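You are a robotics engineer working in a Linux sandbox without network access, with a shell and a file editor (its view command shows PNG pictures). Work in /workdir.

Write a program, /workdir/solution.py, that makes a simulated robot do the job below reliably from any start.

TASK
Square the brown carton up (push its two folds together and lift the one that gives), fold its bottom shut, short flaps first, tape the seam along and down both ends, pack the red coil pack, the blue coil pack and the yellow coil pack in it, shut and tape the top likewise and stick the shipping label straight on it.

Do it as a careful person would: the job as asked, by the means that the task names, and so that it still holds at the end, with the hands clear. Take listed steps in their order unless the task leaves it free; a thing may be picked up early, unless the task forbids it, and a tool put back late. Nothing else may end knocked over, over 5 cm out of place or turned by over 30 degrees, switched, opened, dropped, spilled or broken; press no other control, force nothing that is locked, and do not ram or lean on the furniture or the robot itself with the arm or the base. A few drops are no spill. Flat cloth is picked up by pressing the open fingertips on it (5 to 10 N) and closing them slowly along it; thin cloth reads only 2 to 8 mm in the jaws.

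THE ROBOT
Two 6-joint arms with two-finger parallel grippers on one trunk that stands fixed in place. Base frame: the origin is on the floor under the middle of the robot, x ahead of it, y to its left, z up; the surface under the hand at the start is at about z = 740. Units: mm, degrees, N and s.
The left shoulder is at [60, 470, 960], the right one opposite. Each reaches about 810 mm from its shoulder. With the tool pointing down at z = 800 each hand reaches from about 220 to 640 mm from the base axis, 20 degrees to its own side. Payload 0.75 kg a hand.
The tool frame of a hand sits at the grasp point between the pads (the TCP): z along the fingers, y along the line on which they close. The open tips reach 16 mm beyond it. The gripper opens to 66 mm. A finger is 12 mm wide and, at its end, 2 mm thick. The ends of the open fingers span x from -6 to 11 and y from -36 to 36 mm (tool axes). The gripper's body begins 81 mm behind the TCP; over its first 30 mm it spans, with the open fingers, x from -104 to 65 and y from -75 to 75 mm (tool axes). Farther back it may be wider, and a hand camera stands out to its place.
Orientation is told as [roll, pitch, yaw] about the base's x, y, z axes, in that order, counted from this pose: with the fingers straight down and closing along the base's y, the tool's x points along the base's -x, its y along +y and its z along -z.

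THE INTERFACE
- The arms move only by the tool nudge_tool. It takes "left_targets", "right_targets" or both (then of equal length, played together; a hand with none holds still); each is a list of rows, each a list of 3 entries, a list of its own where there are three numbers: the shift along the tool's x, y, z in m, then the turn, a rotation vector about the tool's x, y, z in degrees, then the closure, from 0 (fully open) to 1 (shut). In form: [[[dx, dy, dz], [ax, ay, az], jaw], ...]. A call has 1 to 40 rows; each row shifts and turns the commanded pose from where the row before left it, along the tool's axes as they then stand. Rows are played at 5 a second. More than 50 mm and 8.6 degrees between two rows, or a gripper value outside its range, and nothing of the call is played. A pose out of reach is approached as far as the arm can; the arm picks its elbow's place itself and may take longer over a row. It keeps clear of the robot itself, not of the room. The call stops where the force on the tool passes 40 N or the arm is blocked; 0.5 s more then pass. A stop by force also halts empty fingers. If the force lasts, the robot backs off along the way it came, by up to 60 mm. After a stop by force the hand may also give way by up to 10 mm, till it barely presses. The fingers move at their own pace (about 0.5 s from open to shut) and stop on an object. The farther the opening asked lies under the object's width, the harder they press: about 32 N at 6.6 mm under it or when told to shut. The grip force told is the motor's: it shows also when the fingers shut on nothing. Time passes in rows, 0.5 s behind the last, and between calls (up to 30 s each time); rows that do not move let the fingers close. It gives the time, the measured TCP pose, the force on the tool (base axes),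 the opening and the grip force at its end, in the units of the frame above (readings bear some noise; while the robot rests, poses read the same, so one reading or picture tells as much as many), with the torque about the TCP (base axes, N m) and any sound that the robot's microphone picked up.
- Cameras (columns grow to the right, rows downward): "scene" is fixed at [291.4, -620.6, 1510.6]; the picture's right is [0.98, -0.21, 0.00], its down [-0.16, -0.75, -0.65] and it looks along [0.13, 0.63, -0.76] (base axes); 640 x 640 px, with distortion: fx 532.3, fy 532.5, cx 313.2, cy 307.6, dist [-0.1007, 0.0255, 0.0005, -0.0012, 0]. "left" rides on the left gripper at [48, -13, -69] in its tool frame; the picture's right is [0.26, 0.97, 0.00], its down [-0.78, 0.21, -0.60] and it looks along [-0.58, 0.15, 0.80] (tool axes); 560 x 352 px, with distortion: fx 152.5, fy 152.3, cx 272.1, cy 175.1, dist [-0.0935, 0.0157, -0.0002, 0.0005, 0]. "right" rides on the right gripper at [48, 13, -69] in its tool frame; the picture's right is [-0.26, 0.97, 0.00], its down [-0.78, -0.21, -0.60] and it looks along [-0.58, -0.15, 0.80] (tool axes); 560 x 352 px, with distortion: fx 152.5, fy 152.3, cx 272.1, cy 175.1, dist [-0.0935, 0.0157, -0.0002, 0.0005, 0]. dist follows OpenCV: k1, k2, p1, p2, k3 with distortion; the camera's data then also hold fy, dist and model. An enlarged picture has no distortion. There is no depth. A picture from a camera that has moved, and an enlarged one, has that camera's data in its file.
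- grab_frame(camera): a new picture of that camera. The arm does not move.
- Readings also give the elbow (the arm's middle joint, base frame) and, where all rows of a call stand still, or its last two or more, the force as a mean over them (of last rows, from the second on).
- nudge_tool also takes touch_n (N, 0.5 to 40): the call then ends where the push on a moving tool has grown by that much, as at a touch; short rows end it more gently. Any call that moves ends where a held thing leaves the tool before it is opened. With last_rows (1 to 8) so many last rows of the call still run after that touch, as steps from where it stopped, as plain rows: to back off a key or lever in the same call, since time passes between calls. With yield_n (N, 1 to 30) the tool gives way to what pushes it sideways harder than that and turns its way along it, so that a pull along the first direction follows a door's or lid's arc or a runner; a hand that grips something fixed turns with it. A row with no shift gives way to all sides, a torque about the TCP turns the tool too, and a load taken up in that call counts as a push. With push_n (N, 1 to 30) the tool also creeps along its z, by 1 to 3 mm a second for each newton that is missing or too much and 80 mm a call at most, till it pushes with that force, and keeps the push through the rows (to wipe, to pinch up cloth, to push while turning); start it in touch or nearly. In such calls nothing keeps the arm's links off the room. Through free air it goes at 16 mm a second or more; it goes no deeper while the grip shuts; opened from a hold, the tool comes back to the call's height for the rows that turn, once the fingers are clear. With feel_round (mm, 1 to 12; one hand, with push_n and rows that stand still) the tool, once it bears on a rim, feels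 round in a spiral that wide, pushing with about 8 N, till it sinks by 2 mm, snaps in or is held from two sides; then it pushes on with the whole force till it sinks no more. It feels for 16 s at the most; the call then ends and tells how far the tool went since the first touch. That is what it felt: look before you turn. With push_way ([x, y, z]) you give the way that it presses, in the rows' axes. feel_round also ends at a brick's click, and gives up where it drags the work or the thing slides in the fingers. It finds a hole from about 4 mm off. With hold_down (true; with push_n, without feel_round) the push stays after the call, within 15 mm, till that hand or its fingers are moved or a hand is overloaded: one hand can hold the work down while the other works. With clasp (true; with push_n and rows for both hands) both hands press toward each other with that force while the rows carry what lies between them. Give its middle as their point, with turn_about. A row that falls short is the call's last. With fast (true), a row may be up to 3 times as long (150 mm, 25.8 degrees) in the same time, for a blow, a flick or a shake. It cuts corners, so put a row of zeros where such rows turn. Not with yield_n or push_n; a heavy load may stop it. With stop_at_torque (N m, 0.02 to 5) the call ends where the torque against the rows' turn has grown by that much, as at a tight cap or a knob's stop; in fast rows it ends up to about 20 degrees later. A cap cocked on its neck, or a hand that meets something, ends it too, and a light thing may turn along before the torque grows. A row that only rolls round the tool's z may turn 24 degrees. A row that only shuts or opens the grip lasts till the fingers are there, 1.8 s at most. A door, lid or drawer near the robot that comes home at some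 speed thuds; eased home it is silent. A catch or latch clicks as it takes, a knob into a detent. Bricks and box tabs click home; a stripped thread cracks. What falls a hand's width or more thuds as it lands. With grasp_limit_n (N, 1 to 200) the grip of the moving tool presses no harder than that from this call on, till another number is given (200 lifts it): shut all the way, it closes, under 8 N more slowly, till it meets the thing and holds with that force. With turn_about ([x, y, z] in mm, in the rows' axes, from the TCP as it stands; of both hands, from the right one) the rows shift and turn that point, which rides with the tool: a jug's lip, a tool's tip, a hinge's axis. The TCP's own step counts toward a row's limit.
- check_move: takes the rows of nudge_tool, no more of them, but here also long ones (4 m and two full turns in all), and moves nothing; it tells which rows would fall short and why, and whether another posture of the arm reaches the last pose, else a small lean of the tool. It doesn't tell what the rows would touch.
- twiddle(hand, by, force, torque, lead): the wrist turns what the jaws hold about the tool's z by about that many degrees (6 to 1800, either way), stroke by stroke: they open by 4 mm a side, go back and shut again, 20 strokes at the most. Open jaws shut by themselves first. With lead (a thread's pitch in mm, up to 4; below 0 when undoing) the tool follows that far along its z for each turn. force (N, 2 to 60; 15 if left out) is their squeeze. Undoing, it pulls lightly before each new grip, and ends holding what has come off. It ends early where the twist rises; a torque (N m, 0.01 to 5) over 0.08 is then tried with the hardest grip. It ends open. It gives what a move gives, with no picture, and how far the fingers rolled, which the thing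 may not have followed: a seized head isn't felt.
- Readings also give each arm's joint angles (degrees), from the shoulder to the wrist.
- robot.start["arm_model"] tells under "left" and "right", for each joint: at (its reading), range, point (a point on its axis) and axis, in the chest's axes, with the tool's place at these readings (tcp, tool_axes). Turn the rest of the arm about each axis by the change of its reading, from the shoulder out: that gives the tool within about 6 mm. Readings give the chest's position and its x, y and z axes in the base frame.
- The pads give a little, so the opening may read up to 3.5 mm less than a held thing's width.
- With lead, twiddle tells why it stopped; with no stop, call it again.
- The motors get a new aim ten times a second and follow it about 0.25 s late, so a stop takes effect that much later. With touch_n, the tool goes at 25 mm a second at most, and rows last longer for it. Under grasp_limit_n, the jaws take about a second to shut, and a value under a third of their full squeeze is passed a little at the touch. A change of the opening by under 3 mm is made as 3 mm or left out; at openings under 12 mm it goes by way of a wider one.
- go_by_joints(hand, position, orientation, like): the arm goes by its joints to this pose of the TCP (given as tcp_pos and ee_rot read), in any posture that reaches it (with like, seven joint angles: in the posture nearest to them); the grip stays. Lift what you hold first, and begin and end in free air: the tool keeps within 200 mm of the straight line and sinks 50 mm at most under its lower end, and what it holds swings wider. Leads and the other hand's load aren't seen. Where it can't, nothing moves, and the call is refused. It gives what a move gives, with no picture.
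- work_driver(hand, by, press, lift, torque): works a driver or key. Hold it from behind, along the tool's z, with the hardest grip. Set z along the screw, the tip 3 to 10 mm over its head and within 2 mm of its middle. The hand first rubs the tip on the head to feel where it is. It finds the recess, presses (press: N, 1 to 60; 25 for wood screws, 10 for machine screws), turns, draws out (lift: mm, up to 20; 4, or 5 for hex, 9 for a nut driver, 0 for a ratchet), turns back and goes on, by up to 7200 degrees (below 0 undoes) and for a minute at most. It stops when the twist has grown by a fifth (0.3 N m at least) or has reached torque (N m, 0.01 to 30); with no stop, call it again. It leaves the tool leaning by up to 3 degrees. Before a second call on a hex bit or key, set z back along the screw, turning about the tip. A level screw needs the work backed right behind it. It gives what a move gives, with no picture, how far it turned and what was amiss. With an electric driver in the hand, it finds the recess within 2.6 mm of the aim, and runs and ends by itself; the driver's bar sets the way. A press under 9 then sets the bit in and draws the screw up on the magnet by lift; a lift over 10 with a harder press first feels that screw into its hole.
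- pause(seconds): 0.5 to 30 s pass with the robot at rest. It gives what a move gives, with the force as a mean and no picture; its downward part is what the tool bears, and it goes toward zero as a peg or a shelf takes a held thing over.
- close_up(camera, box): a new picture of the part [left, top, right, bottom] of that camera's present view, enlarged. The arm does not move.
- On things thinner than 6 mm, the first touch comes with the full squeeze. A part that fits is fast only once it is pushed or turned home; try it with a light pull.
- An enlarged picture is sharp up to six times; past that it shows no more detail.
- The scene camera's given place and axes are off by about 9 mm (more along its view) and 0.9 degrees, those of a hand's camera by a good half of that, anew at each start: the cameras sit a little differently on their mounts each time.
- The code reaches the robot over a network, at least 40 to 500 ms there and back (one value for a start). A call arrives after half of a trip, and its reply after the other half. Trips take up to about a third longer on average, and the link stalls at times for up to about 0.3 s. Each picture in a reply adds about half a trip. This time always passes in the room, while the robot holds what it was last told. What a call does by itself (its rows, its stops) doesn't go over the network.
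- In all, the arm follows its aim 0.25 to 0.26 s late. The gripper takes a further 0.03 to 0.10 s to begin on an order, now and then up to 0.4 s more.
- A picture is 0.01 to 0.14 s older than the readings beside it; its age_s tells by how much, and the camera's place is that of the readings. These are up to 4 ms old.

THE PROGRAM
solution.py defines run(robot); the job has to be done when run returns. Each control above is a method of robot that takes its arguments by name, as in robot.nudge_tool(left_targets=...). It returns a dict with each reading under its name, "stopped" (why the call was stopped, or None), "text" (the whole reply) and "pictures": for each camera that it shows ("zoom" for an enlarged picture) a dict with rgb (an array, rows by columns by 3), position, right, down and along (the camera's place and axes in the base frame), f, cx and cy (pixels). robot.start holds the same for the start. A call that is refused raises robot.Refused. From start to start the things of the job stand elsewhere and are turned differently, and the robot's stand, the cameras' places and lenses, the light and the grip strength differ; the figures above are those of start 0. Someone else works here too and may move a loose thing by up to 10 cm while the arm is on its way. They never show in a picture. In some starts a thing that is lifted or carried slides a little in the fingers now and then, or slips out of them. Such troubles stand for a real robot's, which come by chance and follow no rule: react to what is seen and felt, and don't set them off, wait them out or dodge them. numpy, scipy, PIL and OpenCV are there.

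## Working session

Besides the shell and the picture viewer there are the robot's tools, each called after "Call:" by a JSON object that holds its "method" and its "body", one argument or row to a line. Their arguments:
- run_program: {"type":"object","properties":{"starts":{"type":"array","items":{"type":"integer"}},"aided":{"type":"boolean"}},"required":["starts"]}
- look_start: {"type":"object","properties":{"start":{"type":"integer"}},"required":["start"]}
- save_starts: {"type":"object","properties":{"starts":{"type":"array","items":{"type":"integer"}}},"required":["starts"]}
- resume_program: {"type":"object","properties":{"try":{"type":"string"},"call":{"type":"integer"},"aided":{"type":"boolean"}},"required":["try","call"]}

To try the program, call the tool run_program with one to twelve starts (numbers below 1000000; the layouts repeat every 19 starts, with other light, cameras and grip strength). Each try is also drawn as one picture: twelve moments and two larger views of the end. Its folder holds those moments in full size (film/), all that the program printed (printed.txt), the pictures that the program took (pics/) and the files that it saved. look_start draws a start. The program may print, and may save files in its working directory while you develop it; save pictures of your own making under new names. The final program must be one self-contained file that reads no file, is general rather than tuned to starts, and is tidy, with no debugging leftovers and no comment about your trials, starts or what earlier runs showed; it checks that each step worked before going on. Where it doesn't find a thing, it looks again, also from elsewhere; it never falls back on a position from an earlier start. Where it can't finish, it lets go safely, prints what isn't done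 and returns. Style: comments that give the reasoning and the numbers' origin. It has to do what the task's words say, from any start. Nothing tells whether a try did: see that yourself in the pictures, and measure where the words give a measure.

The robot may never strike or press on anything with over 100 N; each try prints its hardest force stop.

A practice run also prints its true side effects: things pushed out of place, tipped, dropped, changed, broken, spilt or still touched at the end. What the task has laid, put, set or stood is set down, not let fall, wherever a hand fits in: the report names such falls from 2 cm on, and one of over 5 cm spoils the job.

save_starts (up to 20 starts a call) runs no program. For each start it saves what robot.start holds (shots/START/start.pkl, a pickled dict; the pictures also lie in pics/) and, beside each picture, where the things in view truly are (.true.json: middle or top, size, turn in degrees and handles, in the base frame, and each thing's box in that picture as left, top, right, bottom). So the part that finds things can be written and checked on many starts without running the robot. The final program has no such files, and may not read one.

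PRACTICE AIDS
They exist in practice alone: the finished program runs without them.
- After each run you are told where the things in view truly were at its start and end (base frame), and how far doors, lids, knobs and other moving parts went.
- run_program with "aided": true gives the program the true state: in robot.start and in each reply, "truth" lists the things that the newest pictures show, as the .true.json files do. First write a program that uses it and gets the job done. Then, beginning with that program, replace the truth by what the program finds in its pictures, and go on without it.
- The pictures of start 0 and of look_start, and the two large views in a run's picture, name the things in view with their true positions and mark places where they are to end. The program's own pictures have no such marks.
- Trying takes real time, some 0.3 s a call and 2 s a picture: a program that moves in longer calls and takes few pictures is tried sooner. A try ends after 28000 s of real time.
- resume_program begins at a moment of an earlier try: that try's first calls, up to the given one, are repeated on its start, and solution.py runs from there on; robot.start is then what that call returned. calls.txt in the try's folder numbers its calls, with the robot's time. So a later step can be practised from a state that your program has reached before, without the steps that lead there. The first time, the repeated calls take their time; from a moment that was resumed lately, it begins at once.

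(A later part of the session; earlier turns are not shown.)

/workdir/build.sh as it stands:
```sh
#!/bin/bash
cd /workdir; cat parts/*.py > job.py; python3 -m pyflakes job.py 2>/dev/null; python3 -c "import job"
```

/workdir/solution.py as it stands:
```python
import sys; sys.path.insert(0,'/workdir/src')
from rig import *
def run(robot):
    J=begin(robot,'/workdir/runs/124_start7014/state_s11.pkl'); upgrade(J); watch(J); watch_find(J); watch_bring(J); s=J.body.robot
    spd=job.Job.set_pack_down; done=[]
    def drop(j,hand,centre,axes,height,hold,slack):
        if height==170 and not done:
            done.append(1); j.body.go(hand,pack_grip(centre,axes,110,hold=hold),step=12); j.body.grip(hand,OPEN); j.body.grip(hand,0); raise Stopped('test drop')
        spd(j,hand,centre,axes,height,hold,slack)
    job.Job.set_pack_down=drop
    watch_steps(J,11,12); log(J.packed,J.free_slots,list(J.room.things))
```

```bash
cd /workdir; cat parts/10_geometry.py parts/20_arm.py
```

```text
"""Build a flat carton up, pack three coil packs in it, tape it shut and label it.

Units are mm, degrees, N and s, in the robot's base frame. The file runs from the general to the
particular: geometry, the arms' kinematics, the shapes of the things, seeing, keeping clear of
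things, moving, the hands' poses for each step, and the job itself.
"""
import contextlib
import copy
import itertools
import math
from collections import namedtuple
from dataclasses import dataclass, replace
from functools import partial

import cv2
import numpy as np
from scipy import ndimage, sparse
from scipy.optimize import nnls
from scipy.sparse.csgraph import dijkstra
from scipy.spatial.transform import Rotation


class Trouble(Exception):
    """A step did not go as meant; it may be tried again."""


# ---------------------------------------------------------------------------------- geometry

X, Y, Z = np.eye(3)
TABLE = 740.0


def vec(*values):
    return np.array(values, float)


def unit(v):
    return v / np.linalg.norm(v, axis=-1, keepdims=True)


def sin(deg):
    return np.sin(np.radians(deg))


def cos(deg):
    return np.cos(np.radians(deg))


def heading(deg):
    return vec(cos(deg), sin(deg), 0)


def bearing(v):
    return math.degrees(math.atan2(v[1], v[0]))


def wrapped(deg, period=360):
    return (deg + period / 2) % period - period / 2


def leftward(v):
    """The level direction a quarter turn to the left of v."""
    return vec(-v[1], v[0], 0)


def at_height(p, z):
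    return vec(p[0], p[1], z)


def columns(*axes):
    return np.stack(axes, -1)


def turned(rotation_vector):
    return Rotation.from_rotvec(np.radians(rotation_vector)).as_matrix()


def turn_of(R):
    return np.degrees(Rotation.from_matrix(R).as_rotvec())


def about(axis, deg):
    """Rotation matrices about coordinate axis 0, 1 or 2, for any array of angles."""
    i, j = (axis + 1) % 3, (axis + 2) % 3
    R = np.zeros(np.shape(deg) + (3, 3))
    R[..., axis, axis] = 1
    R[..., i, i] = R[..., j, j] = cos(deg)
    R[..., j, i] = sin(deg)
    R[..., i, j] = -R[..., j, i]
    return R


def tool_frame(z, x):
    """Tool axes with the fingers along z and the camera side as near to x as may be."""
    z = unit(z)
    x = unit(x - z * (z @ x))
    return columns(x, vec(z[1] * x[2] - z[2] * x[1], z[2] * x[0] - z[0] * x[2], z[0] * x[1] - z[1] * x[0]), z)


def leaning(way, lean, down=-Z):
    """Tool axes with the fingers `lean` degrees from `down` toward `way`, the camera behind them."""
    return tool_frame(down * cos(lean) + way * sin(lean), down * sin(lean) - way * cos(lean))


class Boxes:
    """A shape as a union of turned boxes, each given as (centre, axes, size)."""

    def __init__(self, boxes=()):
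        self.boxes = list(boxes)
        self.centres = np.array([b[0] for b in self.boxes], float).reshape(-1, 3)
        self.axes = np.array([b[1] for b in self.boxes], float).reshape(-1, 3, 3)
        self.halves = np.array([b[2] for b in self.boxes], float).reshape(-1, 3) / 2

    def __add__(self, other):
        return Boxes(self.boxes + other.boxes)

    def placed(self, p, R):
        return Boxes((p + R @ c, R @ A, size) for c, A, size in self.boxes)

    def distance(self, points):
        """Signed distance of points from the shape."""
        nearest = np.full(points.shape[:-1], np.inf)
        for centre, axes, half in zip(self.centres, self.axes, self.halves):
            out = np.abs((points - centre) @ axes) - half
            nearest = np.minimum(nearest, np.sqrt((np.maximum(out, 0) ** 2).sum(-1)) + np.minimum(out.max(-1), 0))
        return nearest

    def miss(self, origins, directions):
        """By how much each line misses the shape: 0 on its outline, below 0 within it.

        A line and a box can be parted only along the line's cross product with an edge of the box.
        """
        d = directions @ self.axes
        moment = np.abs(np.cross((origins - self.centres[:, None]) @ self.axes, d))
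        d, half = np.abs(d), self.halves[:, None]
        j, k = [1, 2, 0], [2, 0, 1]
        gaps = (moment - half[..., j] * d[..., k] - half[..., k] * d[..., j]) / (np.hypot(d[..., j], d[..., k]) + 1e-9)
        return gaps.max(2).min(0, initial=np.inf)

    def samples(self, spacing):
        """Points spread through the shape."""
        points = []
        for centre, axes, half in zip(self.centres, self.axes, self.halves):
            ticks = [np.linspace(-h, h, 2 * n + 1)[1::2] for h in half for n in [math.ceil(2 * h / spacing)]]
            points.append(centre + np.array(list(itertools.product(*ticks))) @ axes.T)
        return np.concatenate(points)


# -------------------------------------------------------------------------------- kinematics

HANDS = ('left', 'right')
SIDE, OTHER = {'left': -1, 'right': 1}, {'left': 'right', 'right': 'left'}
# Link lengths and joint ranges as robot.start['arm_model'] gives them. The elbow sits 11.25 degrees
# off the upper arm's line. The model's third joint is a dummy and is left out.
SHOULDER = {'left': vec(60, 470, 960), 'right': vec(60, -470, 960)}
UPPER_ARM, FOREARM, HAND, ELBOW_OFFSET = 305.9, 300.0, 199.7, 11.25
JOINT_RANGE = vec([-175, -104, 2, -175, -105, -175], [175, 70, 178, 175, 126, 175])
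FINGERS_DOWN = np.diag([-1.0, 1.0, -1.0])      # the tool's axes at roll = pitch = yaw = 0
OPEN = 66.0
FINGERTIP = vec(2.5, 0, 16)                    # the middle between the fingers' ends, in tool axes

# A pose of the tool; `opening` None keeps the fingers as they are.
Pose = namedtuple('Pose', 'p R opening', defaults=[None])
Chain = namedtuple('Chain', 'p R elbow wrist axes')


def tip_pose(tip, R, opening=None):
    return Pose(tip - R @ FINGERTIP, R, opening)


def shifted(pose, by):
    return pose._replace(p=pose.p + by)


def between(a, b, t):
    return Pose(a.p + (b.p - a.p) * t, a.R @ turned(turn_of(a.R.T @ b.R) * t), b.opening)


def forward(hand, q):
    """Tool pose, elbow, wrist and joint axes for any array of postures."""
    side = SIDE[hand]
    base = about(2, side * q[..., 0])
    elbow = SHOULDER[hand] + (base @ about(1, q[..., 1] + ELBOW_OFFSET))[..., 2] * UPPER_ARM
    fore = base @ about(1, q[..., 1] + q[..., 2])
    wrist = elbow + fore[..., 2] * FOREARM
    rolled = fore @ about(2, side * q[..., 3])
    R = rolled @ about(1, q[..., 4]) @ about(2, side * q[..., 5])
    axes = [side * base[..., 2], base[..., 1], base[..., 1], side * fore[..., 2], rolled[..., 1], side * R[..., 2]]
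    return Chain(wrist + R[..., 2] * HAND, R, elbow, wrist, np.stack(axes, -2))


def inverse(hand, p, R):
    """Both elbow-up postures (wrist bent one way or the other) for any array of poses.

    A pose out of reach gives the stretched arm; `room_in_joints` tells.
    """
    side = SIDE[hand]
    w = p - R[..., 2] * HAND - SHOULDER[hand]
    span = np.linalg.norm(w, axis=-1)
    swing = np.degrees(np.arctan2(w[..., 1], w[..., 0]))
    slope = np.degrees(np.arctan2(np.hypot(w[..., 0], w[..., 1]), w[..., 2]))
    upper, lower = (np.degrees(np.arccos(np.clip((a * a + span * span - b * b) / (2 * a * span), -1, 1)))
                    for a, b in ((UPPER_ARM, FOREARM), (FOREARM, UPPER_ARM)))
    M = np.swapaxes(about(2, swing) @ about(1, slope + lower), -1, -2) @ R
    postures = []
    for way in (1, -1):
        roll = np.degrees(np.arctan2(way * M[..., 1, 2], way * M[..., 0, 2]))
        bend = way * np.degrees(np.arccos(np.clip(M[..., 2, 2], -1, 1)))
        twist = np.degrees(np.arctan2(way * M[..., 2, 1], -way * M[..., 2, 0]))
        postures.append(np.stack([side * swing, slope - upper - ELBOW_OFFSET, upper + lower + ELBOW_OFFSET,
                                  side * roll, bend, side * twist], -1))
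    return np.stack(postures)


def nearest_posture(hand, p, R, near):
    postures = inverse(hand, p, R)
    return postures[np.abs(postures - near).sum(-1).argmin()]


def true_pose(hand, joints, errors):
    """Where the tool is when the joints read so. `errors` are the six joints' zeros, then the shift
    and the turn of the whole arm on its stand."""
    p, R = forward(hand, joints + errors[:6])[:2]
    stand = turned(errors[9:])
    return Pose(SHOULDER[hand] + errors[6:9] + stand @ (p - SHOULDER[hand]), stand @ R)


def joints_for(hand, posture, errors):
    """What the joints read when the tool is where a flawless arm in this posture would have it."""
    p, R = forward(hand, posture)[:2]
    back = turned(-errors[9:])
    return nearest_posture(hand, SHOULDER[hand] + back @ (p - SHOULDER[hand] - errors[6:9]), back @ R, posture) - errors[:6]


def room_in_joints(q):
    """Degrees to the nearest joint limit. An elbow within 30 degrees of straight counts as one:
    there the joints' friction reads as so much force that the robot stops itself."""
    return np.minimum(np.minimum(q - JOINT_RANGE[0], JOINT_RANGE[1] - q).min(-1), q[..., 2] - ELBOW_OFFSET - 30)


def joint_torques(hand, chain, point, force):
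    """N m that the joints must give for the arm to exert `force` at `point`."""
    pivots = np.array([SHOULDER[hand]] * 2 + [chain.elbow] + [chain.wrist] * 3)
    return (chain.axes * np.cross((point - pivots) / 1000, force)).sum(1)


def own_weight_torques(hand, chain):
    """N m that carry the arm itself: three links of about 0.8 kg each."""
    links = ((2, SHOULDER[hand] + (chain.elbow - SHOULDER[hand]) * 0.7, 7.8),
             (3, chain.elbow + (chain.wrist - chain.elbow) * 0.55, 7.4),
             (6, chain.wrist + chain.R @ vec(-8, 0, 85), 7.8))
    return sum(joint_torques(hand, chain, centre, Z * weight) * (np.arange(6) < joints)
               for joints, centre, weight in links)


def hand_balls(hand, opening):
    """Balls (x, y, z, radius in tool axes) that cover the hand: fingers, rail, motor, the camera
    on its +x side and the bracket on its -x side."""
    balls = [(0, 0, -103, 30), (0, 0, -140, 38), (0, 0, -190, 42), (50, 13 * SIDE[hand], -77, 19), (-50, 0, -118, 17), (-90, 0, -116, 30)]
    for side in (-1, 1):
        y = opening / 2
        balls += [(2.5, side * (y + 1), 8, 9), (2.5, side * (y + 4), -12, 11), (0, side * (y + 6), -38, 18)]
        balls += [(x, side * out, z, radius) for x in (-10, 10) for out, z, radius in ((y + 14, -66, 17), (64, -91, 16), (34, -96, 20))]
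    return vec(*balls)


def arm_balls(hand, q, tool_balls):
    """Centres and radii of balls over the arm and whatever rides on the tool, for any array of postures."""
    chain = forward(hand, q)
    on_tool = chain.p[..., None, :] + tool_balls[:, :3] @ np.swapaxes(chain.R, -1, -2)
    along = np.linspace(0, 0.8, 5)[:, None]
    on_forearm = chain.elbow[..., None, :] * (1 - along) + chain.wrist[..., None, :] * along
    return np.concatenate([on_tool, on_forearm], -2), np.r_[tool_balls[:, 3], [42] * len(along)]
```

```bash
cd /workdir && cat parts/60_motion.py parts/75_roller.py
```

```text
# ------------------------------------------------------------------------------------ moving

# The joints are springs with friction, so each aim is led by what the joint will lag: its load over its
# stiffness (N m per radian), and its friction (degrees) in the way it last moved. The robot carries
# only 71 % of its own weight by itself, and the shoulder's friction grows with its load.
STIFFNESS = vec(200, 80, 155, 46, 107, 22)
FRICTION = vec(0.13, 0.3, 0.45, 0.2, 0.25, 0.2)
FRICTION_BY_LOAD = vec(0, 0.12, 0, 0, 0, 0)
UNCARRIED = 0.29
ROW_SHIFT, ROW_TURN, ROWS = 48, 8.4, 40        # just under what a row and a call of nudge_tool may hold
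CLEAR_FIELD = 10                               # a hand camera sees freely to 20 degrees either side of this angle to the tool's z
NO_FORCE = (np.zeros(3), FINGERTIP)


class Stopped(Trouble):
    """The robot ended a move early."""


class Arm:
    """One arm's aim. Postures are those of a flawless arm, poses true ones; `joints` and `read` are readings.

    `holds` names what it carries, `load` is that thing's (weight, centre in tool axes) and `cargo` its
    balls. `push` is the (force, point in tool axes) with which the arm is to press on the work.
    """

    def __init__(self, hand, reply):
        self.hand = hand
        self.errors = np.zeros(12)
        self.aim = np.delete(reply[f'{hand}_joint angles'], 2)
        self.lead = np.zeros(6)
        self.opening = OPEN
        self.push, self.pushing = NO_FORCE, np.zeros(3)
        self.command = None
        self.unload()
        self.take(reply)

    def unload(self):
        self.holds, self.load, self.cargo = None, (0, FINGERTIP), np.zeros((0, 4))

    def take(self, reply):
        R = Rotation.from_euler('xyz', reply[f'{self.hand}_ee_rot'], degrees=True).as_matrix() @ FINGERS_DOWN
        self.read = Pose(vec(*reply[f'{self.hand}_tcp_pos']), R)
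        self.width, self.force = reply[f'{self.hand}_gripper_width'], np.linalg.norm(reply[f'{self.hand}_ft_force'])
        self.joints = nearest_posture(self.hand, *self.read[:2], np.delete(reply[f'{self.hand}_joint angles'], 2))

    @property
    def goal(self):
        return Pose(*forward(self.hand, self.aim)[:2], self.opening)

    @property
    def pose(self):
        return true_pose(self.hand, self.joints, self.errors)

    @property
    def tip(self):
        pose = self.pose
        return pose.p + pose.R @ FINGERTIP

    @property
    def offset(self):
        """How far the fingertips are from their goal: what they touch is not quite where it was thought."""
        goal = self.goal
        return self.tip - goal.p - goal.R @ FINGERTIP

    def aim_where_it_is(self):
        self.aim, self.lead = nearest_posture(self.hand, *self.pose[:2], self.joints), np.zeros(6)
        self.push, self.pushing = NO_FORCE, np.zeros(3)

    def balls(self, opening=None):
        return np.vstack([hand_balls(self.hand, self.width if opening is None else opening), self.cargo])

    def aim_at(self, posture):
        """Take a new aim; returns the pose to tell the robot so that the arm gets there."""
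        self.lead = np.clip(self.lead + (posture - self.aim) / 0.25, -1, 1)
        self.aim = posture
        chain = forward(self.hand, posture)
        own = own_weight_torques(self.hand, chain)
        extra = (joint_torques(self.hand, chain, chain.p + chain.R @ self.load[1], Z * self.load[0])
                 + joint_torques(self.hand, chain, chain.p + chain.R @ self.push[1], self.pushing))
        lag = self.lead * (FRICTION + FRICTION_BY_LOAD * np.abs(own + extra)) + np.degrees((UNCARRIED * own + extra) / STIFFNESS)
        # A lead past a joint's end would make the robot break the move off.
        told = np.clip(joints_for(self.hand, posture, self.errors) + lag, JOINT_RANGE[0] + 0.5, JOINT_RANGE[1] - 0.5)
        return Pose(*forward(self.hand, told)[:2], self.opening)


class Body:
    """The robot: its two arms, its cameras and its ears."""

    def __init__(self, robot):
        self.robot = robot
        pictures = robot.start['pictures']
        self.arms = {hand: Arm(hand, robot.start) for hand in HANDS}
        self.left, self.right = self.arms.values()
        self.errors = np.zeros(len(ERROR_SPREAD))
        self.casts = {camera: colour_cast(picture['rgb']) for camera, picture in pictures.items()}
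        self.mounts = {}
        for hand, arm in self.arms.items():
            camera = camera_pose(pictures[hand])
            self.mounts[hand] = Pose(arm.read.R.T @ (camera.p - arm.read.p), arm.read.R.T @ camera.R)
        self.room = Room(pictures['scene']['position'])
        self.heard = []
        self.rows_a_call = ROWS

    def adopt(self, errors):
        self.errors = errors
        for hand, arm in self.arms.items():
            arm.errors = errors[ARM_ERRORS[hand]]
            arm.aim_where_it_is()

    def view(self, camera, picture):
        mount, joints = camera_pose(picture), None
        if camera in HANDS:
            pose, mount = mount, self.mounts[camera]
            R = pose.R @ mount.R.T
            joints = nearest_posture(camera, pose.p - R @ mount.p, R, self.arms[camera].joints)
        return View(camera, picture, mount, joints, self.casts[camera]).place(self.errors)

    def look(self, camera):
        return self.view(camera, self.robot.grab_frame(camera=camera)['pictures'][camera])

    def call(self, control, moving=(), **arguments):
        try:
            reply = getattr(self.robot, control)(**arguments)
        except self.robot.Refused as refusal:
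            reply = {'stopped': f'refused: {refusal}'}
        else:
            for arm in self.arms.values():
                arm.take(reply)
            self.heard += [sound.strip() for line in reply['text'].splitlines() if line.startswith('heard:')
                           for sound in line[6:].split(',')]
        if reply['stopped'] or 'out of reach' in reply['text']:
            for arm in moving:
                # After a stop the robot holds the arm where it is, so its command is known but for the joints' friction.
                # After a row that fell short it is not known.
                arm.aim_where_it_is()
                arm.command = arm.aim_at(arm.aim) if reply['stopped'] else None
            raise Stopped(reply['stopped'] or 'a pose was out of reach')

    def pause(self, seconds):
        self.call('pause', seconds=seconds)

    def swing(self, arm, posture):
        """Go by the joints. This alone passes a straight wrist, and it makes the commanded pose known."""
        told = arm.aim_at(posture)
        self.call('go_by_joints', [arm], hand=arm.hand, position=told.p.tolist(),
                  orientation=Rotation.from_matrix(told.R @ FINGERS_DOWN).as_euler('xyz', degrees=True).tolist(),
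                  like=np.insert(joints_for(arm.hand, posture, arm.errors), 2, 0).tolist())
        arm.command = told

    def play(self, tracks):
        """Take the arms through equally long lists of (posture, opening), a row or more for each."""
        for arm in tracks:
            if arm.command is None:
                self.swing(arm, arm.aim)
        rows = {arm: [] for arm in tracks}
        count = len(next(iter(tracks.values())))
        for i, entries in enumerate(zip(*tracks.values())):
            told = {}
            for arm, (posture, arm.opening) in zip(tracks, entries):
                # A change of push is spread over the first five rows.
                arm.pushing = arm.pushing + (arm.push[0] - arm.pushing) / max(min(count, 5) - i, 1)
                told[arm] = arm.aim_at(posture)
            parts = max(rows_between(arm.command, pose, ROW_SHIFT, ROW_TURN) for arm, pose in told.items())
            for arm, pose in told.items():
                steps = [between(arm.command, pose, t) for t in np.linspace(0, 1, parts + 1)]
                rows[arm] += [[(a.R.T @ (b.p - a.p) / 1000).tolist(), turn_of(a.R.T @ b.R).tolist(), 1 - arm.opening / OPEN]
                              for a, b in zip(steps, steps[1:])]
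                arm.command = pose
        for first in range(0, len(rows[arm]), self.rows_a_call):
            self.call('nudge_tool', tracks, **{f'{arm.hand}_targets': rows[arm][first:first + self.rows_a_call] for arm in tracks})

    def move(self, paths, step=25, turn=5.5, settle=0):
        """Straight moves of one or both hands through lists of poses, by `step` mm and `turn` degrees a row."""
        arms = [self.arms[hand] for hand in paths]
        tracks = {arm: [(arm.aim, arm.opening)] for arm in arms}
        previous = [arm.goal for arm in arms]
        for poses in zip(*paths.values()):
            parts = max(rows_between(a, b, step, turn) for a, b in zip(previous, poses))
            for track, arm, a, b in zip(tracks.values(), arms, previous, poses):
                opening = track[-1][1] if b.opening is None else float(b.opening)
                for t in np.linspace(0, 1, parts + 1)[1:]:
                    posture = nearest_posture(arm.hand, *between(a, b, t)[:2], track[-1][0])
                    beyond = np.abs(np.clip(posture, *JOINT_RANGE + arm.errors[:6]) - posture).max()
                    if np.abs(posture - track[-1][0]).max() > 70 or posture[2] < ELBOW_OFFSET + 8 or beyond > 1:
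                        raise Trouble(f'the {arm.hand} arm cannot follow its path')
                    track.append((posture, opening))
            previous = poses
        self.play({arm: track[1:] + track[-1:] * settle for arm, track in tracks.items()})

    def go(self, hand, *poses, **pace):
        self.move({hand: poses}, **pace)

    def shift(self, hand, by, **pace):
        self.go(hand, shifted(self.arms[hand].goal, by), **pace)

    def grip(self, hand, opening):
        """Open or shut the fingers; with their delay they need four rows. Returns the width they reach."""
        self.go(hand, self.arms[hand].goal._replace(opening=opening), settle=3)
        return self.arms[hand].width

    def feel_down(self, poses):
        """Lower hands through their poses, 2 mm at a time, till something stops them. Returns how far from the poses that was."""
        found = {}
        for up in range(3, -12, -2):
            heights = {hand: self.arms[hand].tip[2] for hand in poses if hand not in found}
            self.move({hand: [shifted(poses[hand], Z * up)] for hand in heights}, settle=1)
            for hand, height in heights.items():
                arm = self.arms[hand]
                if height - arm.tip[2] < 0.7 and arm.offset[2] > 1.8:
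                    found[hand] = Z * (up + arm.offset[2])
            if len(found) == len(poses):
                return found
        raise Trouble('the fingers do not find the table')

    def press_together(self, yaw, force, lift=0):
        """Have the hands press toward each other along a carton at this yaw, and upward, from their next move on."""
        for hand, arm in self.arms.items():
            arm.push = (-SIDE[hand] * heading(yaw) * force + Z * lift, FINGERTIP)

    def relax(self):
        """Have both hands stop pressing with their next move."""
        self.left.push = self.right.push = NO_FORCE

    def distance_for(self, hand, but=()):
        """Distance from the room and from the other arm, as a function of points."""
        other = self.arms[OTHER[hand]]
        centres, radii = arm_balls(other.hand, other.aim, other.balls())

        def distance(points):
            apart = np.sqrt(np.maximum((points ** 2).sum(-1)[..., None] - 2 * points @ centres.T + (centres ** 2).sum(1), 0))
            return np.minimum(self.room.distance(points, but), (apart - radii).min(-1))
        return distance

    def travel(self, hand, posture, opening=None):
        """A free move, round whatever is in the way; what is carried tilts by some 25 degrees at most.
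        The fingers take their opening on the way."""
        arm = self.arms[hand]
        opening = arm.opening if opening is None else float(opening)
        route = find_route(hand, arm.aim, posture, arm.balls(max(opening, arm.width)), self.distance_for(hand),
                           0.45 if arm.holds else 2)
        track = []
        for a, b in zip(route, route[1:]):
            postures = np.linspace(a, b, int(np.abs((b - a) * vec(1.3, 1.3, 1.3, 1, 1, 1)).sum() / 11) + 2)
            if a[4] * b[4] < 0:
                enter, leave = np.clip((np.sign(a[4]) * vec(20, -20) - a[4]) / (b[4] - a[4]), 0, 1)
                track += [(q, opening) for q in np.linspace(a, a + (b - a) * enter, int(len(postures) * enter) + 2)]
                self.play({arm: track})
                self.swing(arm, a + (b - a) * leave)
                track, postures = [], np.linspace(arm.aim, b, int(len(postures) * (1 - leave)) + 2)
            track += [(q, opening) for q in postures[1:]]
        self.play({arm: track + track[-1:]})

    def back_off(self, hand):
        """Let go of a flap or a handle, and draw the hand out of the work. What it carries is lifted straight up."""
        arm = self.arms[hand]
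        arm.aim_where_it_is()
        pinching = not arm.holds
        for up in (70, 45, 45, 45):
            points, radii = arm_balls(hand, arm.aim, arm.balls())
            if (self.distance_for(hand)(points) - radii).min() > CLEARANCE:
                break
            with contextlib.suppress(Trouble):
                if pinching:
                    self.grip(hand, min(arm.width + 24, OPEN))
                    pinching = False
                    self.shift(hand, Z * 10 - arm.goal.R[:, 2] * 45, step=10)
                self.shift(hand, Z * up, step=15)
        arm.command = None

    def approach(self, hand, poses):
        """Travel to the first of the poses, in the posture that suits all of them."""
        arm = self.arms[hand]
        postures, room = room_along(hand, *stacked(poses), arm.errors[:6])
        best = np.argmax(np.minimum(room, 15) + np.minimum(room, 8) - np.abs(postures[:, 0] - arm.aim).sum(1) / 60)
        if room[best] < -20:
            raise Trouble(f'the {hand} arm does not reach the work')
        self.travel(hand, postures[best, 0], poses[0].opening)

    def viewpoints(self, hand, target, distance, slants):
        """Postures, clear of everything, from which the hand's camera sees the target past the fingers;
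        `slants` are degrees from straight down. Also the cameras' bearings."""
        grid = vec(*itertools.product(range(0, 360, 20), slants, range(0, 360, 30)))
        R = about(2, grid[:, 0]) @ about(1, grid[:, 1]) @ about(2, grid[:, 2]) @ FINGERS_DOWN
        camera = target - R[..., 2] * distance
        R = R @ about(1, CLEAR_FIELD)
        postures = inverse(hand, camera - R @ self.mounts[hand].p, R).reshape(-1, 6)
        bearings = np.tile(grid[:, 0], 2)
        usable = (room_in_joints(postures) > 8) & (np.abs(postures[:, 4]) > 25)
        postures, bearings = postures[usable], bearings[usable]
        points, radii = arm_balls(hand, postures, self.arms[hand].balls(OPEN))
        clear = (self.distance_for(hand)(points) - radii).min(1) > CLEARANCE + 5
        return postures[clear], bearings[clear]

    def look_at(self, hand, shape, distance, slants, side=None, past=Boxes()):
        """A picture of the shape from a handy viewpoint that shows most of it `past` another, if may be from the bearing `side`."""
        points = shape.samples(60)
        for slants in (slants, range(0, 70, 11)):
            postures, bearings = self.viewpoints(hand, points.mean(0), distance, slants)
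            if len(postures):
                break
        else:
            raise Trouble(f'the {hand} camera has no place to look from')
        tool = forward(hand, postures)
        rays = unit(points - (tool.p + tool.R @ self.mounts[hand].p)[:, None])
        seen = rays @ tool.R
        shown = np.abs(np.degrees(np.arctan2(-seen[..., 0], seen[..., 2])) - CLEAR_FIELD) < 20
        shown &= past.miss(np.tile(points, (len(rays), 1)), rays.reshape(-1, 3)).reshape(shown.shape) > 30
        effort = np.abs(postures - self.arms[hand].aim).sum(1) / 10 - 100 * shown.mean(1)
        if side is not None:
            effort += np.abs(wrapped(bearings - side))
        self.travel(hand, postures[effort.argmin()])
        return self.look(hand)


def rows_between(a, b, step, turn):
    return max(1, math.ceil(max(np.linalg.norm(b.p - a.p) / step, np.linalg.norm(turn_of(a.R.T @ b.R)) / turn) - 1e-6))


def stacked(poses):
    return np.array([pose.p for pose in poses]), np.array([pose.R for pose in poses])


# ------------------------------------------------------------------------------- laying tape

PLAY = 6                                       # degrees that the gun twists in the jaws when its roller is pushed
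TWIST_PER_MM = 4.8                             # ... and by which that pries them open


class Roller:
    """Steers the held gun by its roller. Places are `way` along the seam and `up` from the carton's top.

    Tape sticks only where the roller presses, and is heard to rip off the roll every 19 mm. The force that it
    takes depends on the arm's friction, so on each wall it is raised until a rip is heard. Round the
    corners the roller goes without force; it would jump them and tear the tape.
    """

    def __init__(self, body, carton, swing, width):
        self.body, self.arm, self.carton, self.swing = body, body.right, carton, swing
        self.axes = columns(-carton.along, carton.across, Z)
        self.width, self.twisting = width, 1
        self.bias, self.force = np.zeros(3), 0

    @property
    def twist(self):
        return self.twisting * np.clip((self.arm.width - self.width) * TWIST_PER_MM, 0, PLAY)

    def held(self, twist):
        return gun_in_hand(self.swing, twist)

    def axle(self, twist):
        held = self.held(twist)
        return held.p + held.R @ ROLLER

    def pose(self, way, up, lean, twist=0):
        return shifted(roller_at(self.carton, self.held(twist), way, up, lean), self.axes @ self.bias)

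    def go(self, way, up, lean, push=(0, 0), twist=0, trim=0, **pace):
        """Move, pushing (onward, down). Along the axes in `trim`, what the roller lacks is added to later moves.
        Returns what was heard."""
        before = len(self.body.heard)
        self.arm.push = (self.axes @ vec(push[0], 0, -push[1]), self.axle(0))
        self.body.go('right', self.pose(way, up, lean, twist), step=4, **pace)
        tool = self.arm.pose
        self.lack = (self.carton.point(-way, 0, TOP + up) - tool.p - tool.R @ self.axle(self.twist)) @ self.axes
        self.bias += 0.7 * self.lack * trim
        return self.body.heard[before:]

    def press(self, way, up, lean, forces, twist=None):
        """Raise the push on a wall till a rip is heard. Returns the force."""
        for force in forces:
            if 'rip' in self.go(way, up, lean, (force, 0), twist or self.twist, Y + Z, settle=3):
                break
        return force

    def climb(self):
        """Start the tape on the right end, and bring the roller up onto the top."""
        for gap in (18, 6):
            self.go(-ON_WALL - gap, TAIL, 3, trim=Y + Z)
        force = self.press(-ON_WALL, TAIL, 3, range(3, 12, 2), PLAY)
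        for up in (-29, -10):
            force = self.press(-ON_WALL, up, 3, (min(force + 1, 10), min(force + 3, 11)), PLAY) - 1
        self.go(-ON_WALL - 2, -8, 0, settle=3)
        self.go(-ON_WALL + 2, ON_TOP, -3, trim=Y)
        self.go(-END + 8, ON_TOP + 3, -8, trim=X + Y)
        self.go(-END + 13, ON_TOP, -8, (0, 2), settle=1)
        self.go(-END + 18, ON_TOP, -9, (1, 6), 2, settle=2)
        if self.lack[0] > 19:
            raise Trouble('the roller has not come up onto the top')

    def descend(self):
        """Roll on to the left end and down it, the handle leading ever more."""
        for way, lean in ((25, -30), (70, -38), (82, -40)):
            heard = self.go(way, ON_TOP, lean, (2, 7), PLAY, X + Y)
        # The top's last rip comes 19 mm before its end, and tells better than the readings how far the roller is.
        # The one before that is due between 70 and 88.
        for way in range(88, 113, 4):
            if 'rip' in self.go(way, ON_TOP, -42, (2, 7), PLAY, Y) and (way > 88 or 'rip' in heard):
                break
        self.go(way + 3, ON_TOP, -42, (2, 7), PLAY, Y)
        self.go(END - 14, ON_TOP + 2, -55)
        self.twisting = -1
        self.go(ON_WALL - 2, ON_TOP, STEEP)
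        self.go(ON_WALL + 6, -6, STEEP, trim=X + Y + Z)
        self.force = self.press(ON_WALL, -6, STEEP, range(0, -19, -3))
        for up in (-28, TAIL):
            self.go(ON_WALL, up, STEEP, (self.force - 2, 0), -PLAY, Y)

    def cut(self):
        """Raise the handle till the blade cuts. Meeting the wall, it adds a push of its own."""
        for lean in range(-48, -17, 6):
            if 'snap' in self.go(ON_WALL, TAIL, lean, (0.7 * self.force, 0), -PLAY, turn=2, settle=1):
                break
        self.go(ON_WALL + 37, TAIL + 10, -40)
```

```bash
cd /workdir && ./build.sh && cp job.py solution.py && rm -rf tmp/parts_128 && cp -r parts tmp/parts_128 && grep -n -i "trial\|start [0-9]\|run [0-9]\|earlier\|debug\|TODO\|open(\|pickle" solution.py | head
```

```text
610:            trial = places[:, None] + points @ about(2, yaw).T
611:            total = sum(view.read(score, trial).mean(1) for view, score in zip(views, scores))
687:            trials = [values] + [np.r_[values[:i], angle, values[i + 1:]] for angle in angles]
688:            values = min(trials, key=misfit)
```

Call:
{"method": "run_program", "body": {
  "starts": [8018,8019,8020,8022,8023,8024,8025,8026,8028,8029,8032,8035]
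}}

```text
start 8018: the program ran to its end; ended at 1749 s after 770 calls; force stops 0; side effects: none; picture: runs/128_start8018/film.png
truly, at the start (base frame, mm): red coil pack middle [360.0, 329.0, 766.0], turned -102.0 degrees; brown carton inside top [320.0, -102.0, 819.0], turned -88.0 degrees; blue coil pack middle [339.0, 244.0, 766.0], turned -105.0 degrees; yellow coil pack middle [318.0, 158.0, 766.0], turned -102.0 degrees; shipping label middle [567.0, -227.0, 815.0], turned -78.0 degrees; brown carton left bottom flap middle [279.0, -68.0, 749.0], turned to 0.0 degrees (shut 90.0, open 0.0); brown carton front bottom flap middle [276.0, -103.0, 742.0], turned to 0.0 degrees (shut 90.0, open 0.0); brown carton left wall middle [363.0, -65.0, 749.0], turned to 2.0 degrees (shut 90.0, open 0.0); grey pack tray middle [339.0, 244.0, 747.0], turned -104.0 degrees; brown carton left top flap middle [448.0, -61.0, 749.0], turned to 0.0 degrees (shut 90.0, open 0.0); brown carton back bottom flap middle [282.0, -253.0, 751.0], turned to 0.0 degrees (shut 90.0, open 0.0); brown carton front top flap middle [454.0, -96.0, 742.0], turned to 0.0 degrees (shut 90.0, open 0.0); brown carton back wall middle [370.0, -249.0, 751.0], turned to 178.0 degrees (shut 90.0, open 0.0); brown carton right bottom flap middle [287.0, -288.0, 744.0], turned to -0.0 degrees (shut 90.0, open 0.0); brown carton right wall middle [372.0, -285.0, 744.0], turned to 2.0 degrees (shut 90.0, open 0.0); brown carton back top flap middle [459.0, -246.0, 751.0], turned to 0.0 degrees (shut 90.0, open 0.0)
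truly, at the end (base frame, mm): brown carton middle [378.0, -70.0, 792.0], turned -87.0 degrees; shipping label middle [263.0, -78.0, 845.0], turned 3.0 degrees; brown carton right top flap middle [305.0, -148.0, 839.0], turned to 89.8 degrees (shut 90.0, open 0.0); brown carton right wall middle [307.0, -186.0, 792.0], turned to 89.7 degrees (shut 90.0, open 0.0); blue work shirt middle [576.0, 338.0, 784.0], its own corners (two of the hem, then the upper outer ends) [[483.0, 330.0, 743.0], [586.0, 355.0, 742.0], [495.0, 214.0, 752.0], [508.0, 397.0, 741.0]], the middle of its top edge [684.0, 306.0, 745.0], 12% lying open; grey pack tray middle [339.0, 244.0, 747.0], turned -104.0 degrees; brown carton front top flap middle [340.0, -72.0, 843.0], turned to 90.1 degrees (shut 90.0, open 0.0); brown carton back top flap middle [263.0, -77.0, 843.0], turned to 90.1 degrees (shut 90.0, open 0.0); red tape gun middle [367.0, -512.0, 769.0], turned -103.0 degrees; label feeder middle [592.0, -222.0, 777.0], turned -78.0 degrees; brown carton back wall middle [224.0, -79.0, 792.0], turned to 90.3 degrees (shut 90.0, open 0.0); brown carton left top flap middle [297.0, -1.0, 839.0], turned to 89.8 degrees (shut 90.0, open 0.0); brown carton left wall middle [295.0, 37.0, 792.0], turned to 89.7 degrees (shut 90.0, open 0.0); grey work shirt middle [588.0, -571.0, 786.0], its own corners (two of the hem, then the upper outer ends) [[683.0, -613.0, 742.0], [654.0, -595.0, 741.0], [685.0, -532.0, 770.0], [683.0, -544.0, 744.0]], the middle of its top edge [530.0, -549.0, 820.0], 12% lying open
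truly, parts that move: brown carton left bottom flap turns from 90 (shut) to 0 (open) degrees: 0 at the start, 0 to 127 on the way, 89.7 at the end; brown carton front bottom flap turns from 90 (shut) to 0 (open) degrees: 0 at the start, -1.4 to 90.3 on the way, 90 at the end; brown carton left wall turns from 90 (shut) to 0 (open) degrees: 2 at the start, 2 to 135 on the way, 89.7 at the end; brown carton left top flap turns from 90 (shut) to 0 (open) degrees: 0 at the start, 0 to 126.9 on the way, 89.8 at the end; brown carton back bottom flap turns from 90 (shut) to 0 (open) degrees: 0 at the start, 0 to 90.3 on the way, 90 at the end; brown carton front top flap turns from 90 (shut) to 0 (open) degrees: 0 at the start, -1.1 to 90.3 on the way, 90.1 at the end; brown carton back wall turns from 90 (shut) to 0 (open) degrees: 178 at the start, 45 to 178 on the way, 90.3 at the end; brown carton right bottom flap turns from 90 (shut) to 0 (open) degrees: -0 at the start, -0 to 126.2 on the way, 89.7 at the end
The carton is packed, taped and labelled.

start 8019: the program ran to its end; ended at 1804 s after 861 calls; force stops 0; side effects: none; picture: runs/128_start8019/film.png
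truly, at the start (base frame, mm): brown carton middle [397.0, -78.0, 742.0], turned -102.0 degrees; red coil pack middle [388.0, 315.0, 766.0], turned -95.0 degrees; brown carton inside top [354.0, -69.0, 818.0], turned -102.0 degrees; blue coil pack middle [378.0, 228.0, 766.0], turned -98.0 degrees; yellow coil pack middle [367.0, 141.0, 766.0], turned -95.0 degrees; shipping label middle [640.0, -225.0, 815.0], turned -85.0 degrees; brown carton back wall middle [365.0, -225.0, 751.0], turned to 178.0 degrees (shut 90.0, open 0.0); brown carton back top flap middle [452.0, -244.0, 751.0], turned to 0.0 degrees (shut 90.0, open 0.0); brown carton back bottom flap middle [279.0, -206.0, 751.0], turned to 0.0 degrees (shut 90.0, open 0.0); grey pack tray middle [378.0, 228.0, 747.0], turned -97.0 degrees; brown carton left wall middle [405.0, -44.0, 748.0], turned to 2.0 degrees (shut 90.0, open 0.0); brown carton front top flap middle [484.0, -97.0, 742.0], turned to 0.0 degrees (shut 90.0, open 0.0); brown carton front bottom flap middle [310.0, -60.0, 742.0], turned to 0.0 degrees (shut 90.0, open 0.0); brown carton left top flap middle [488.0, -62.0, 748.0], turned to 0.0 degrees (shut 90.0, open 0.0); brown carton left bottom flap middle [322.0, -26.0, 748.0], turned to 0.0 degrees (shut 90.0, open 0.0); label feeder middle [666.0, -223.0, 777.0], turned -85.0 degrees
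truly, at the end (base frame, mm): brown carton middle [435.0, -78.0, 792.0], turned -87.0 degrees; shipping label middle [323.0, -83.0, 845.0], turned 3.0 degrees; brown carton right top flap middle [362.0, -156.0, 839.0], turned to 89.8 degrees (shut 90.0, open 0.0); brown carton right wall middle [364.0, -194.0, 792.0], turned to 89.6 degrees (shut 90.0, open 0.0); grey pack tray middle [378.0, 228.0, 747.0], turned -97.0 degrees; brown carton front top flap middle [397.0, -80.0, 843.0], turned to 90.1 degrees (shut 90.0, open 0.0); brown carton back top flap middle [320.0, -85.0, 843.0], turned to 90.1 degrees (shut 90.0, open 0.0); blue work shirt middle [626.0, 338.0, 784.0], its own corners (two of the hem, then the upper outer ends) [[533.0, 330.0, 743.0], [636.0, 355.0, 742.0], [545.0, 214.0, 752.0], [558.0, 397.0, 741.0]], the middle of its top edge [734.0, 306.0, 745.0], 12% lying open; red tape gun middle [387.0, -513.0, 769.0], turned -99.0 degrees; brown carton back wall middle [282.0, -87.0, 792.0], turned to 90.4 degrees (shut 90.0, open 0.0); brown carton left top flap middle [355.0, -9.0, 839.0], turned to 89.8 degrees (shut 90.0, open 0.0); brown carton left wall middle [352.0, 29.0, 792.0], turned to 89.6 degrees (shut 90.0, open 0.0); label feeder middle [666.0, -223.0, 777.0], turned -85.0 degrees; grey work shirt middle [638.0, -571.0, 786.0], its own corners (two of the hem, then the upper outer ends) [[733.0, -613.0, 742.0], [704.0, -595.0, 741.0], [735.0, -532.0, 770.0], [733.0, -544.0, 744.0]], the middle of its top edge [580.0, -549.0, 820.0], 12% lying open
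truly, parts that move: brown carton back wall turns from 90 (shut) to 0 (open) degrees: 178 at the start, 45 to 178 on the way, 90.4 at the end; brown carton back top flap turns from 90 (shut) to 0 (open) degrees: 0 at the start, -2.1 to 90.3 on the way, 90.1 at the end; brown carton back bottom flap turns from 90 (shut) to 0 (open) degrees: 0 at the start, 0 to 90.3 on the way, 90 at the end; brown carton left wall turns from 90 (shut) to 0 (open) degrees: 2 at the start, 2 to 135 on the way, 89.6 at the end; brown carton front top flap turns from 90 (shut) to 0 (open) degrees: 0 at the start, -2.2 to 90.3 on the way, 90.1 at the end; brown carton front bottom flap turns from 90 (shut) to 0 (open) degrees: 0 at the start, -1.2 to 90.4 on the way, 90 at the end; brown carton left top flap turns from 90 (shut) to 0 (open) degrees: 0 at the start, 0 to 126.4 on the way, 89.8 at the end; brown carton left bottom flap turns from 90 (shut) to 0 (open) degrees: 0 at the start, 0 to 126.7 on the way, 89.7 at the end
pack the red pack: stopped in row 6 (right hand): the held thing left the tool; the commanded pose is now the measured one
pack the blue pack: the fingers missed the blue pack
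The carton is packed, taped and labelled.

start 8020: the program ran to its end; ended at 1961 s after 815 calls; force stops 0; side effects: none; picture: runs/128_start8020/film.png
truly, at the start (base frame, mm): red coil pack middle [437.0, 259.0, 766.0], turned -105.0 degrees; brown carton inside top [373.0, -143.0, 818.0], turned -84.0 degrees; blue coil pack middle [412.0, 174.0, 766.0], turned -107.0 degrees; yellow coil pack middle [387.0, 90.0, 766.0], turned -104.0 degrees; shipping label middle [619.0, -282.0, 815.0], turned -62.0 degrees; brown carton left bottom flap middle [329.0, -112.0, 748.0], turned to 0.0 degrees (shut 90.0, open 0.0); brown carton front bottom flap middle [329.0, -147.0, 742.0], turned to 0.0 degrees (shut 90.0, open 0.0); grey pack tray middle [412.0, 174.0, 747.0], turned -106.0 degrees; brown carton left wall middle [414.0, -103.0, 748.0], turned to 2.0 degrees (shut 90.0, open 0.0); brown carton back bottom flap middle [344.0, -296.0, 751.0], turned to 0.0 degrees (shut 90.0, open 0.0); brown carton back wall middle [433.0, -287.0, 751.0], turned to 178.0 degrees (shut 90.0, open 0.0); brown carton right bottom flap middle [352.0, -331.0, 744.0], turned to -0.0 degrees (shut 90.0, open 0.0); brown carton left top flap middle [498.0, -94.0, 748.0], turned to 0.0 degrees (shut 90.0, open 0.0); brown carton front top flap middle [506.0, -129.0, 742.0], turned to 0.0 degrees (shut 90.0, open 0.0); brown carton right wall middle [436.0, -322.0, 744.0], turned to 2.0 degrees (shut 90.0, open 0.0); brown carton back top flap middle [521.0, -278.0, 751.0], turned to 0.0 degrees (shut 90.0, open 0.0)
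truly, at the end (base frame, mm): brown carton middle [459.0, -144.0, 792.0], turned -79.0 degrees; shipping label middle [346.0, -165.0, 845.0], turned 12.0 degrees; brown carton right top flap middle [398.0, -231.0, 839.0], turned to 89.8 degrees (shut 90.0, open 0.0); brown carton right wall middle [405.0, -269.0, 792.0], turned to 89.6 degrees (shut 90.0, open 0.0); brown carton back top flap middle [346.0, -167.0, 843.0], turned to 90.1 degrees (shut 90.0, open 0.0); brown carton front top flap middle [421.0, -151.0, 843.0], turned to 90.1 degrees (shut 90.0, open 0.0); brown carton back wall middle [308.0, -174.0, 792.0], turned to 90.4 degrees (shut 90.0, open 0.0); brown carton left top flap middle [370.0, -87.0, 839.0], turned to 89.8 degrees (shut 90.0, open 0.0); grey pack tray middle [412.0, 174.0, 747.0], turned -106.0 degrees; blue work shirt middle [626.0, 288.0, 784.0], its own corners (two of the hem, then the upper outer ends) [[533.0, 280.0, 743.0], [636.0, 305.0, 742.0], [545.0, 164.0, 752.0], [558.0, 347.0, 741.0]], the middle of its top edge [734.0, 256.0, 745.0], 12% lying open; label feeder middle [642.0, -270.0, 777.0], turned -62.0 degrees; brown carton left wall middle [362.0, -49.0, 792.0], turned to 89.6 degrees (shut 90.0, open 0.0); red tape gun middle [397.0, -579.0, 769.0], turned -97.0 degrees
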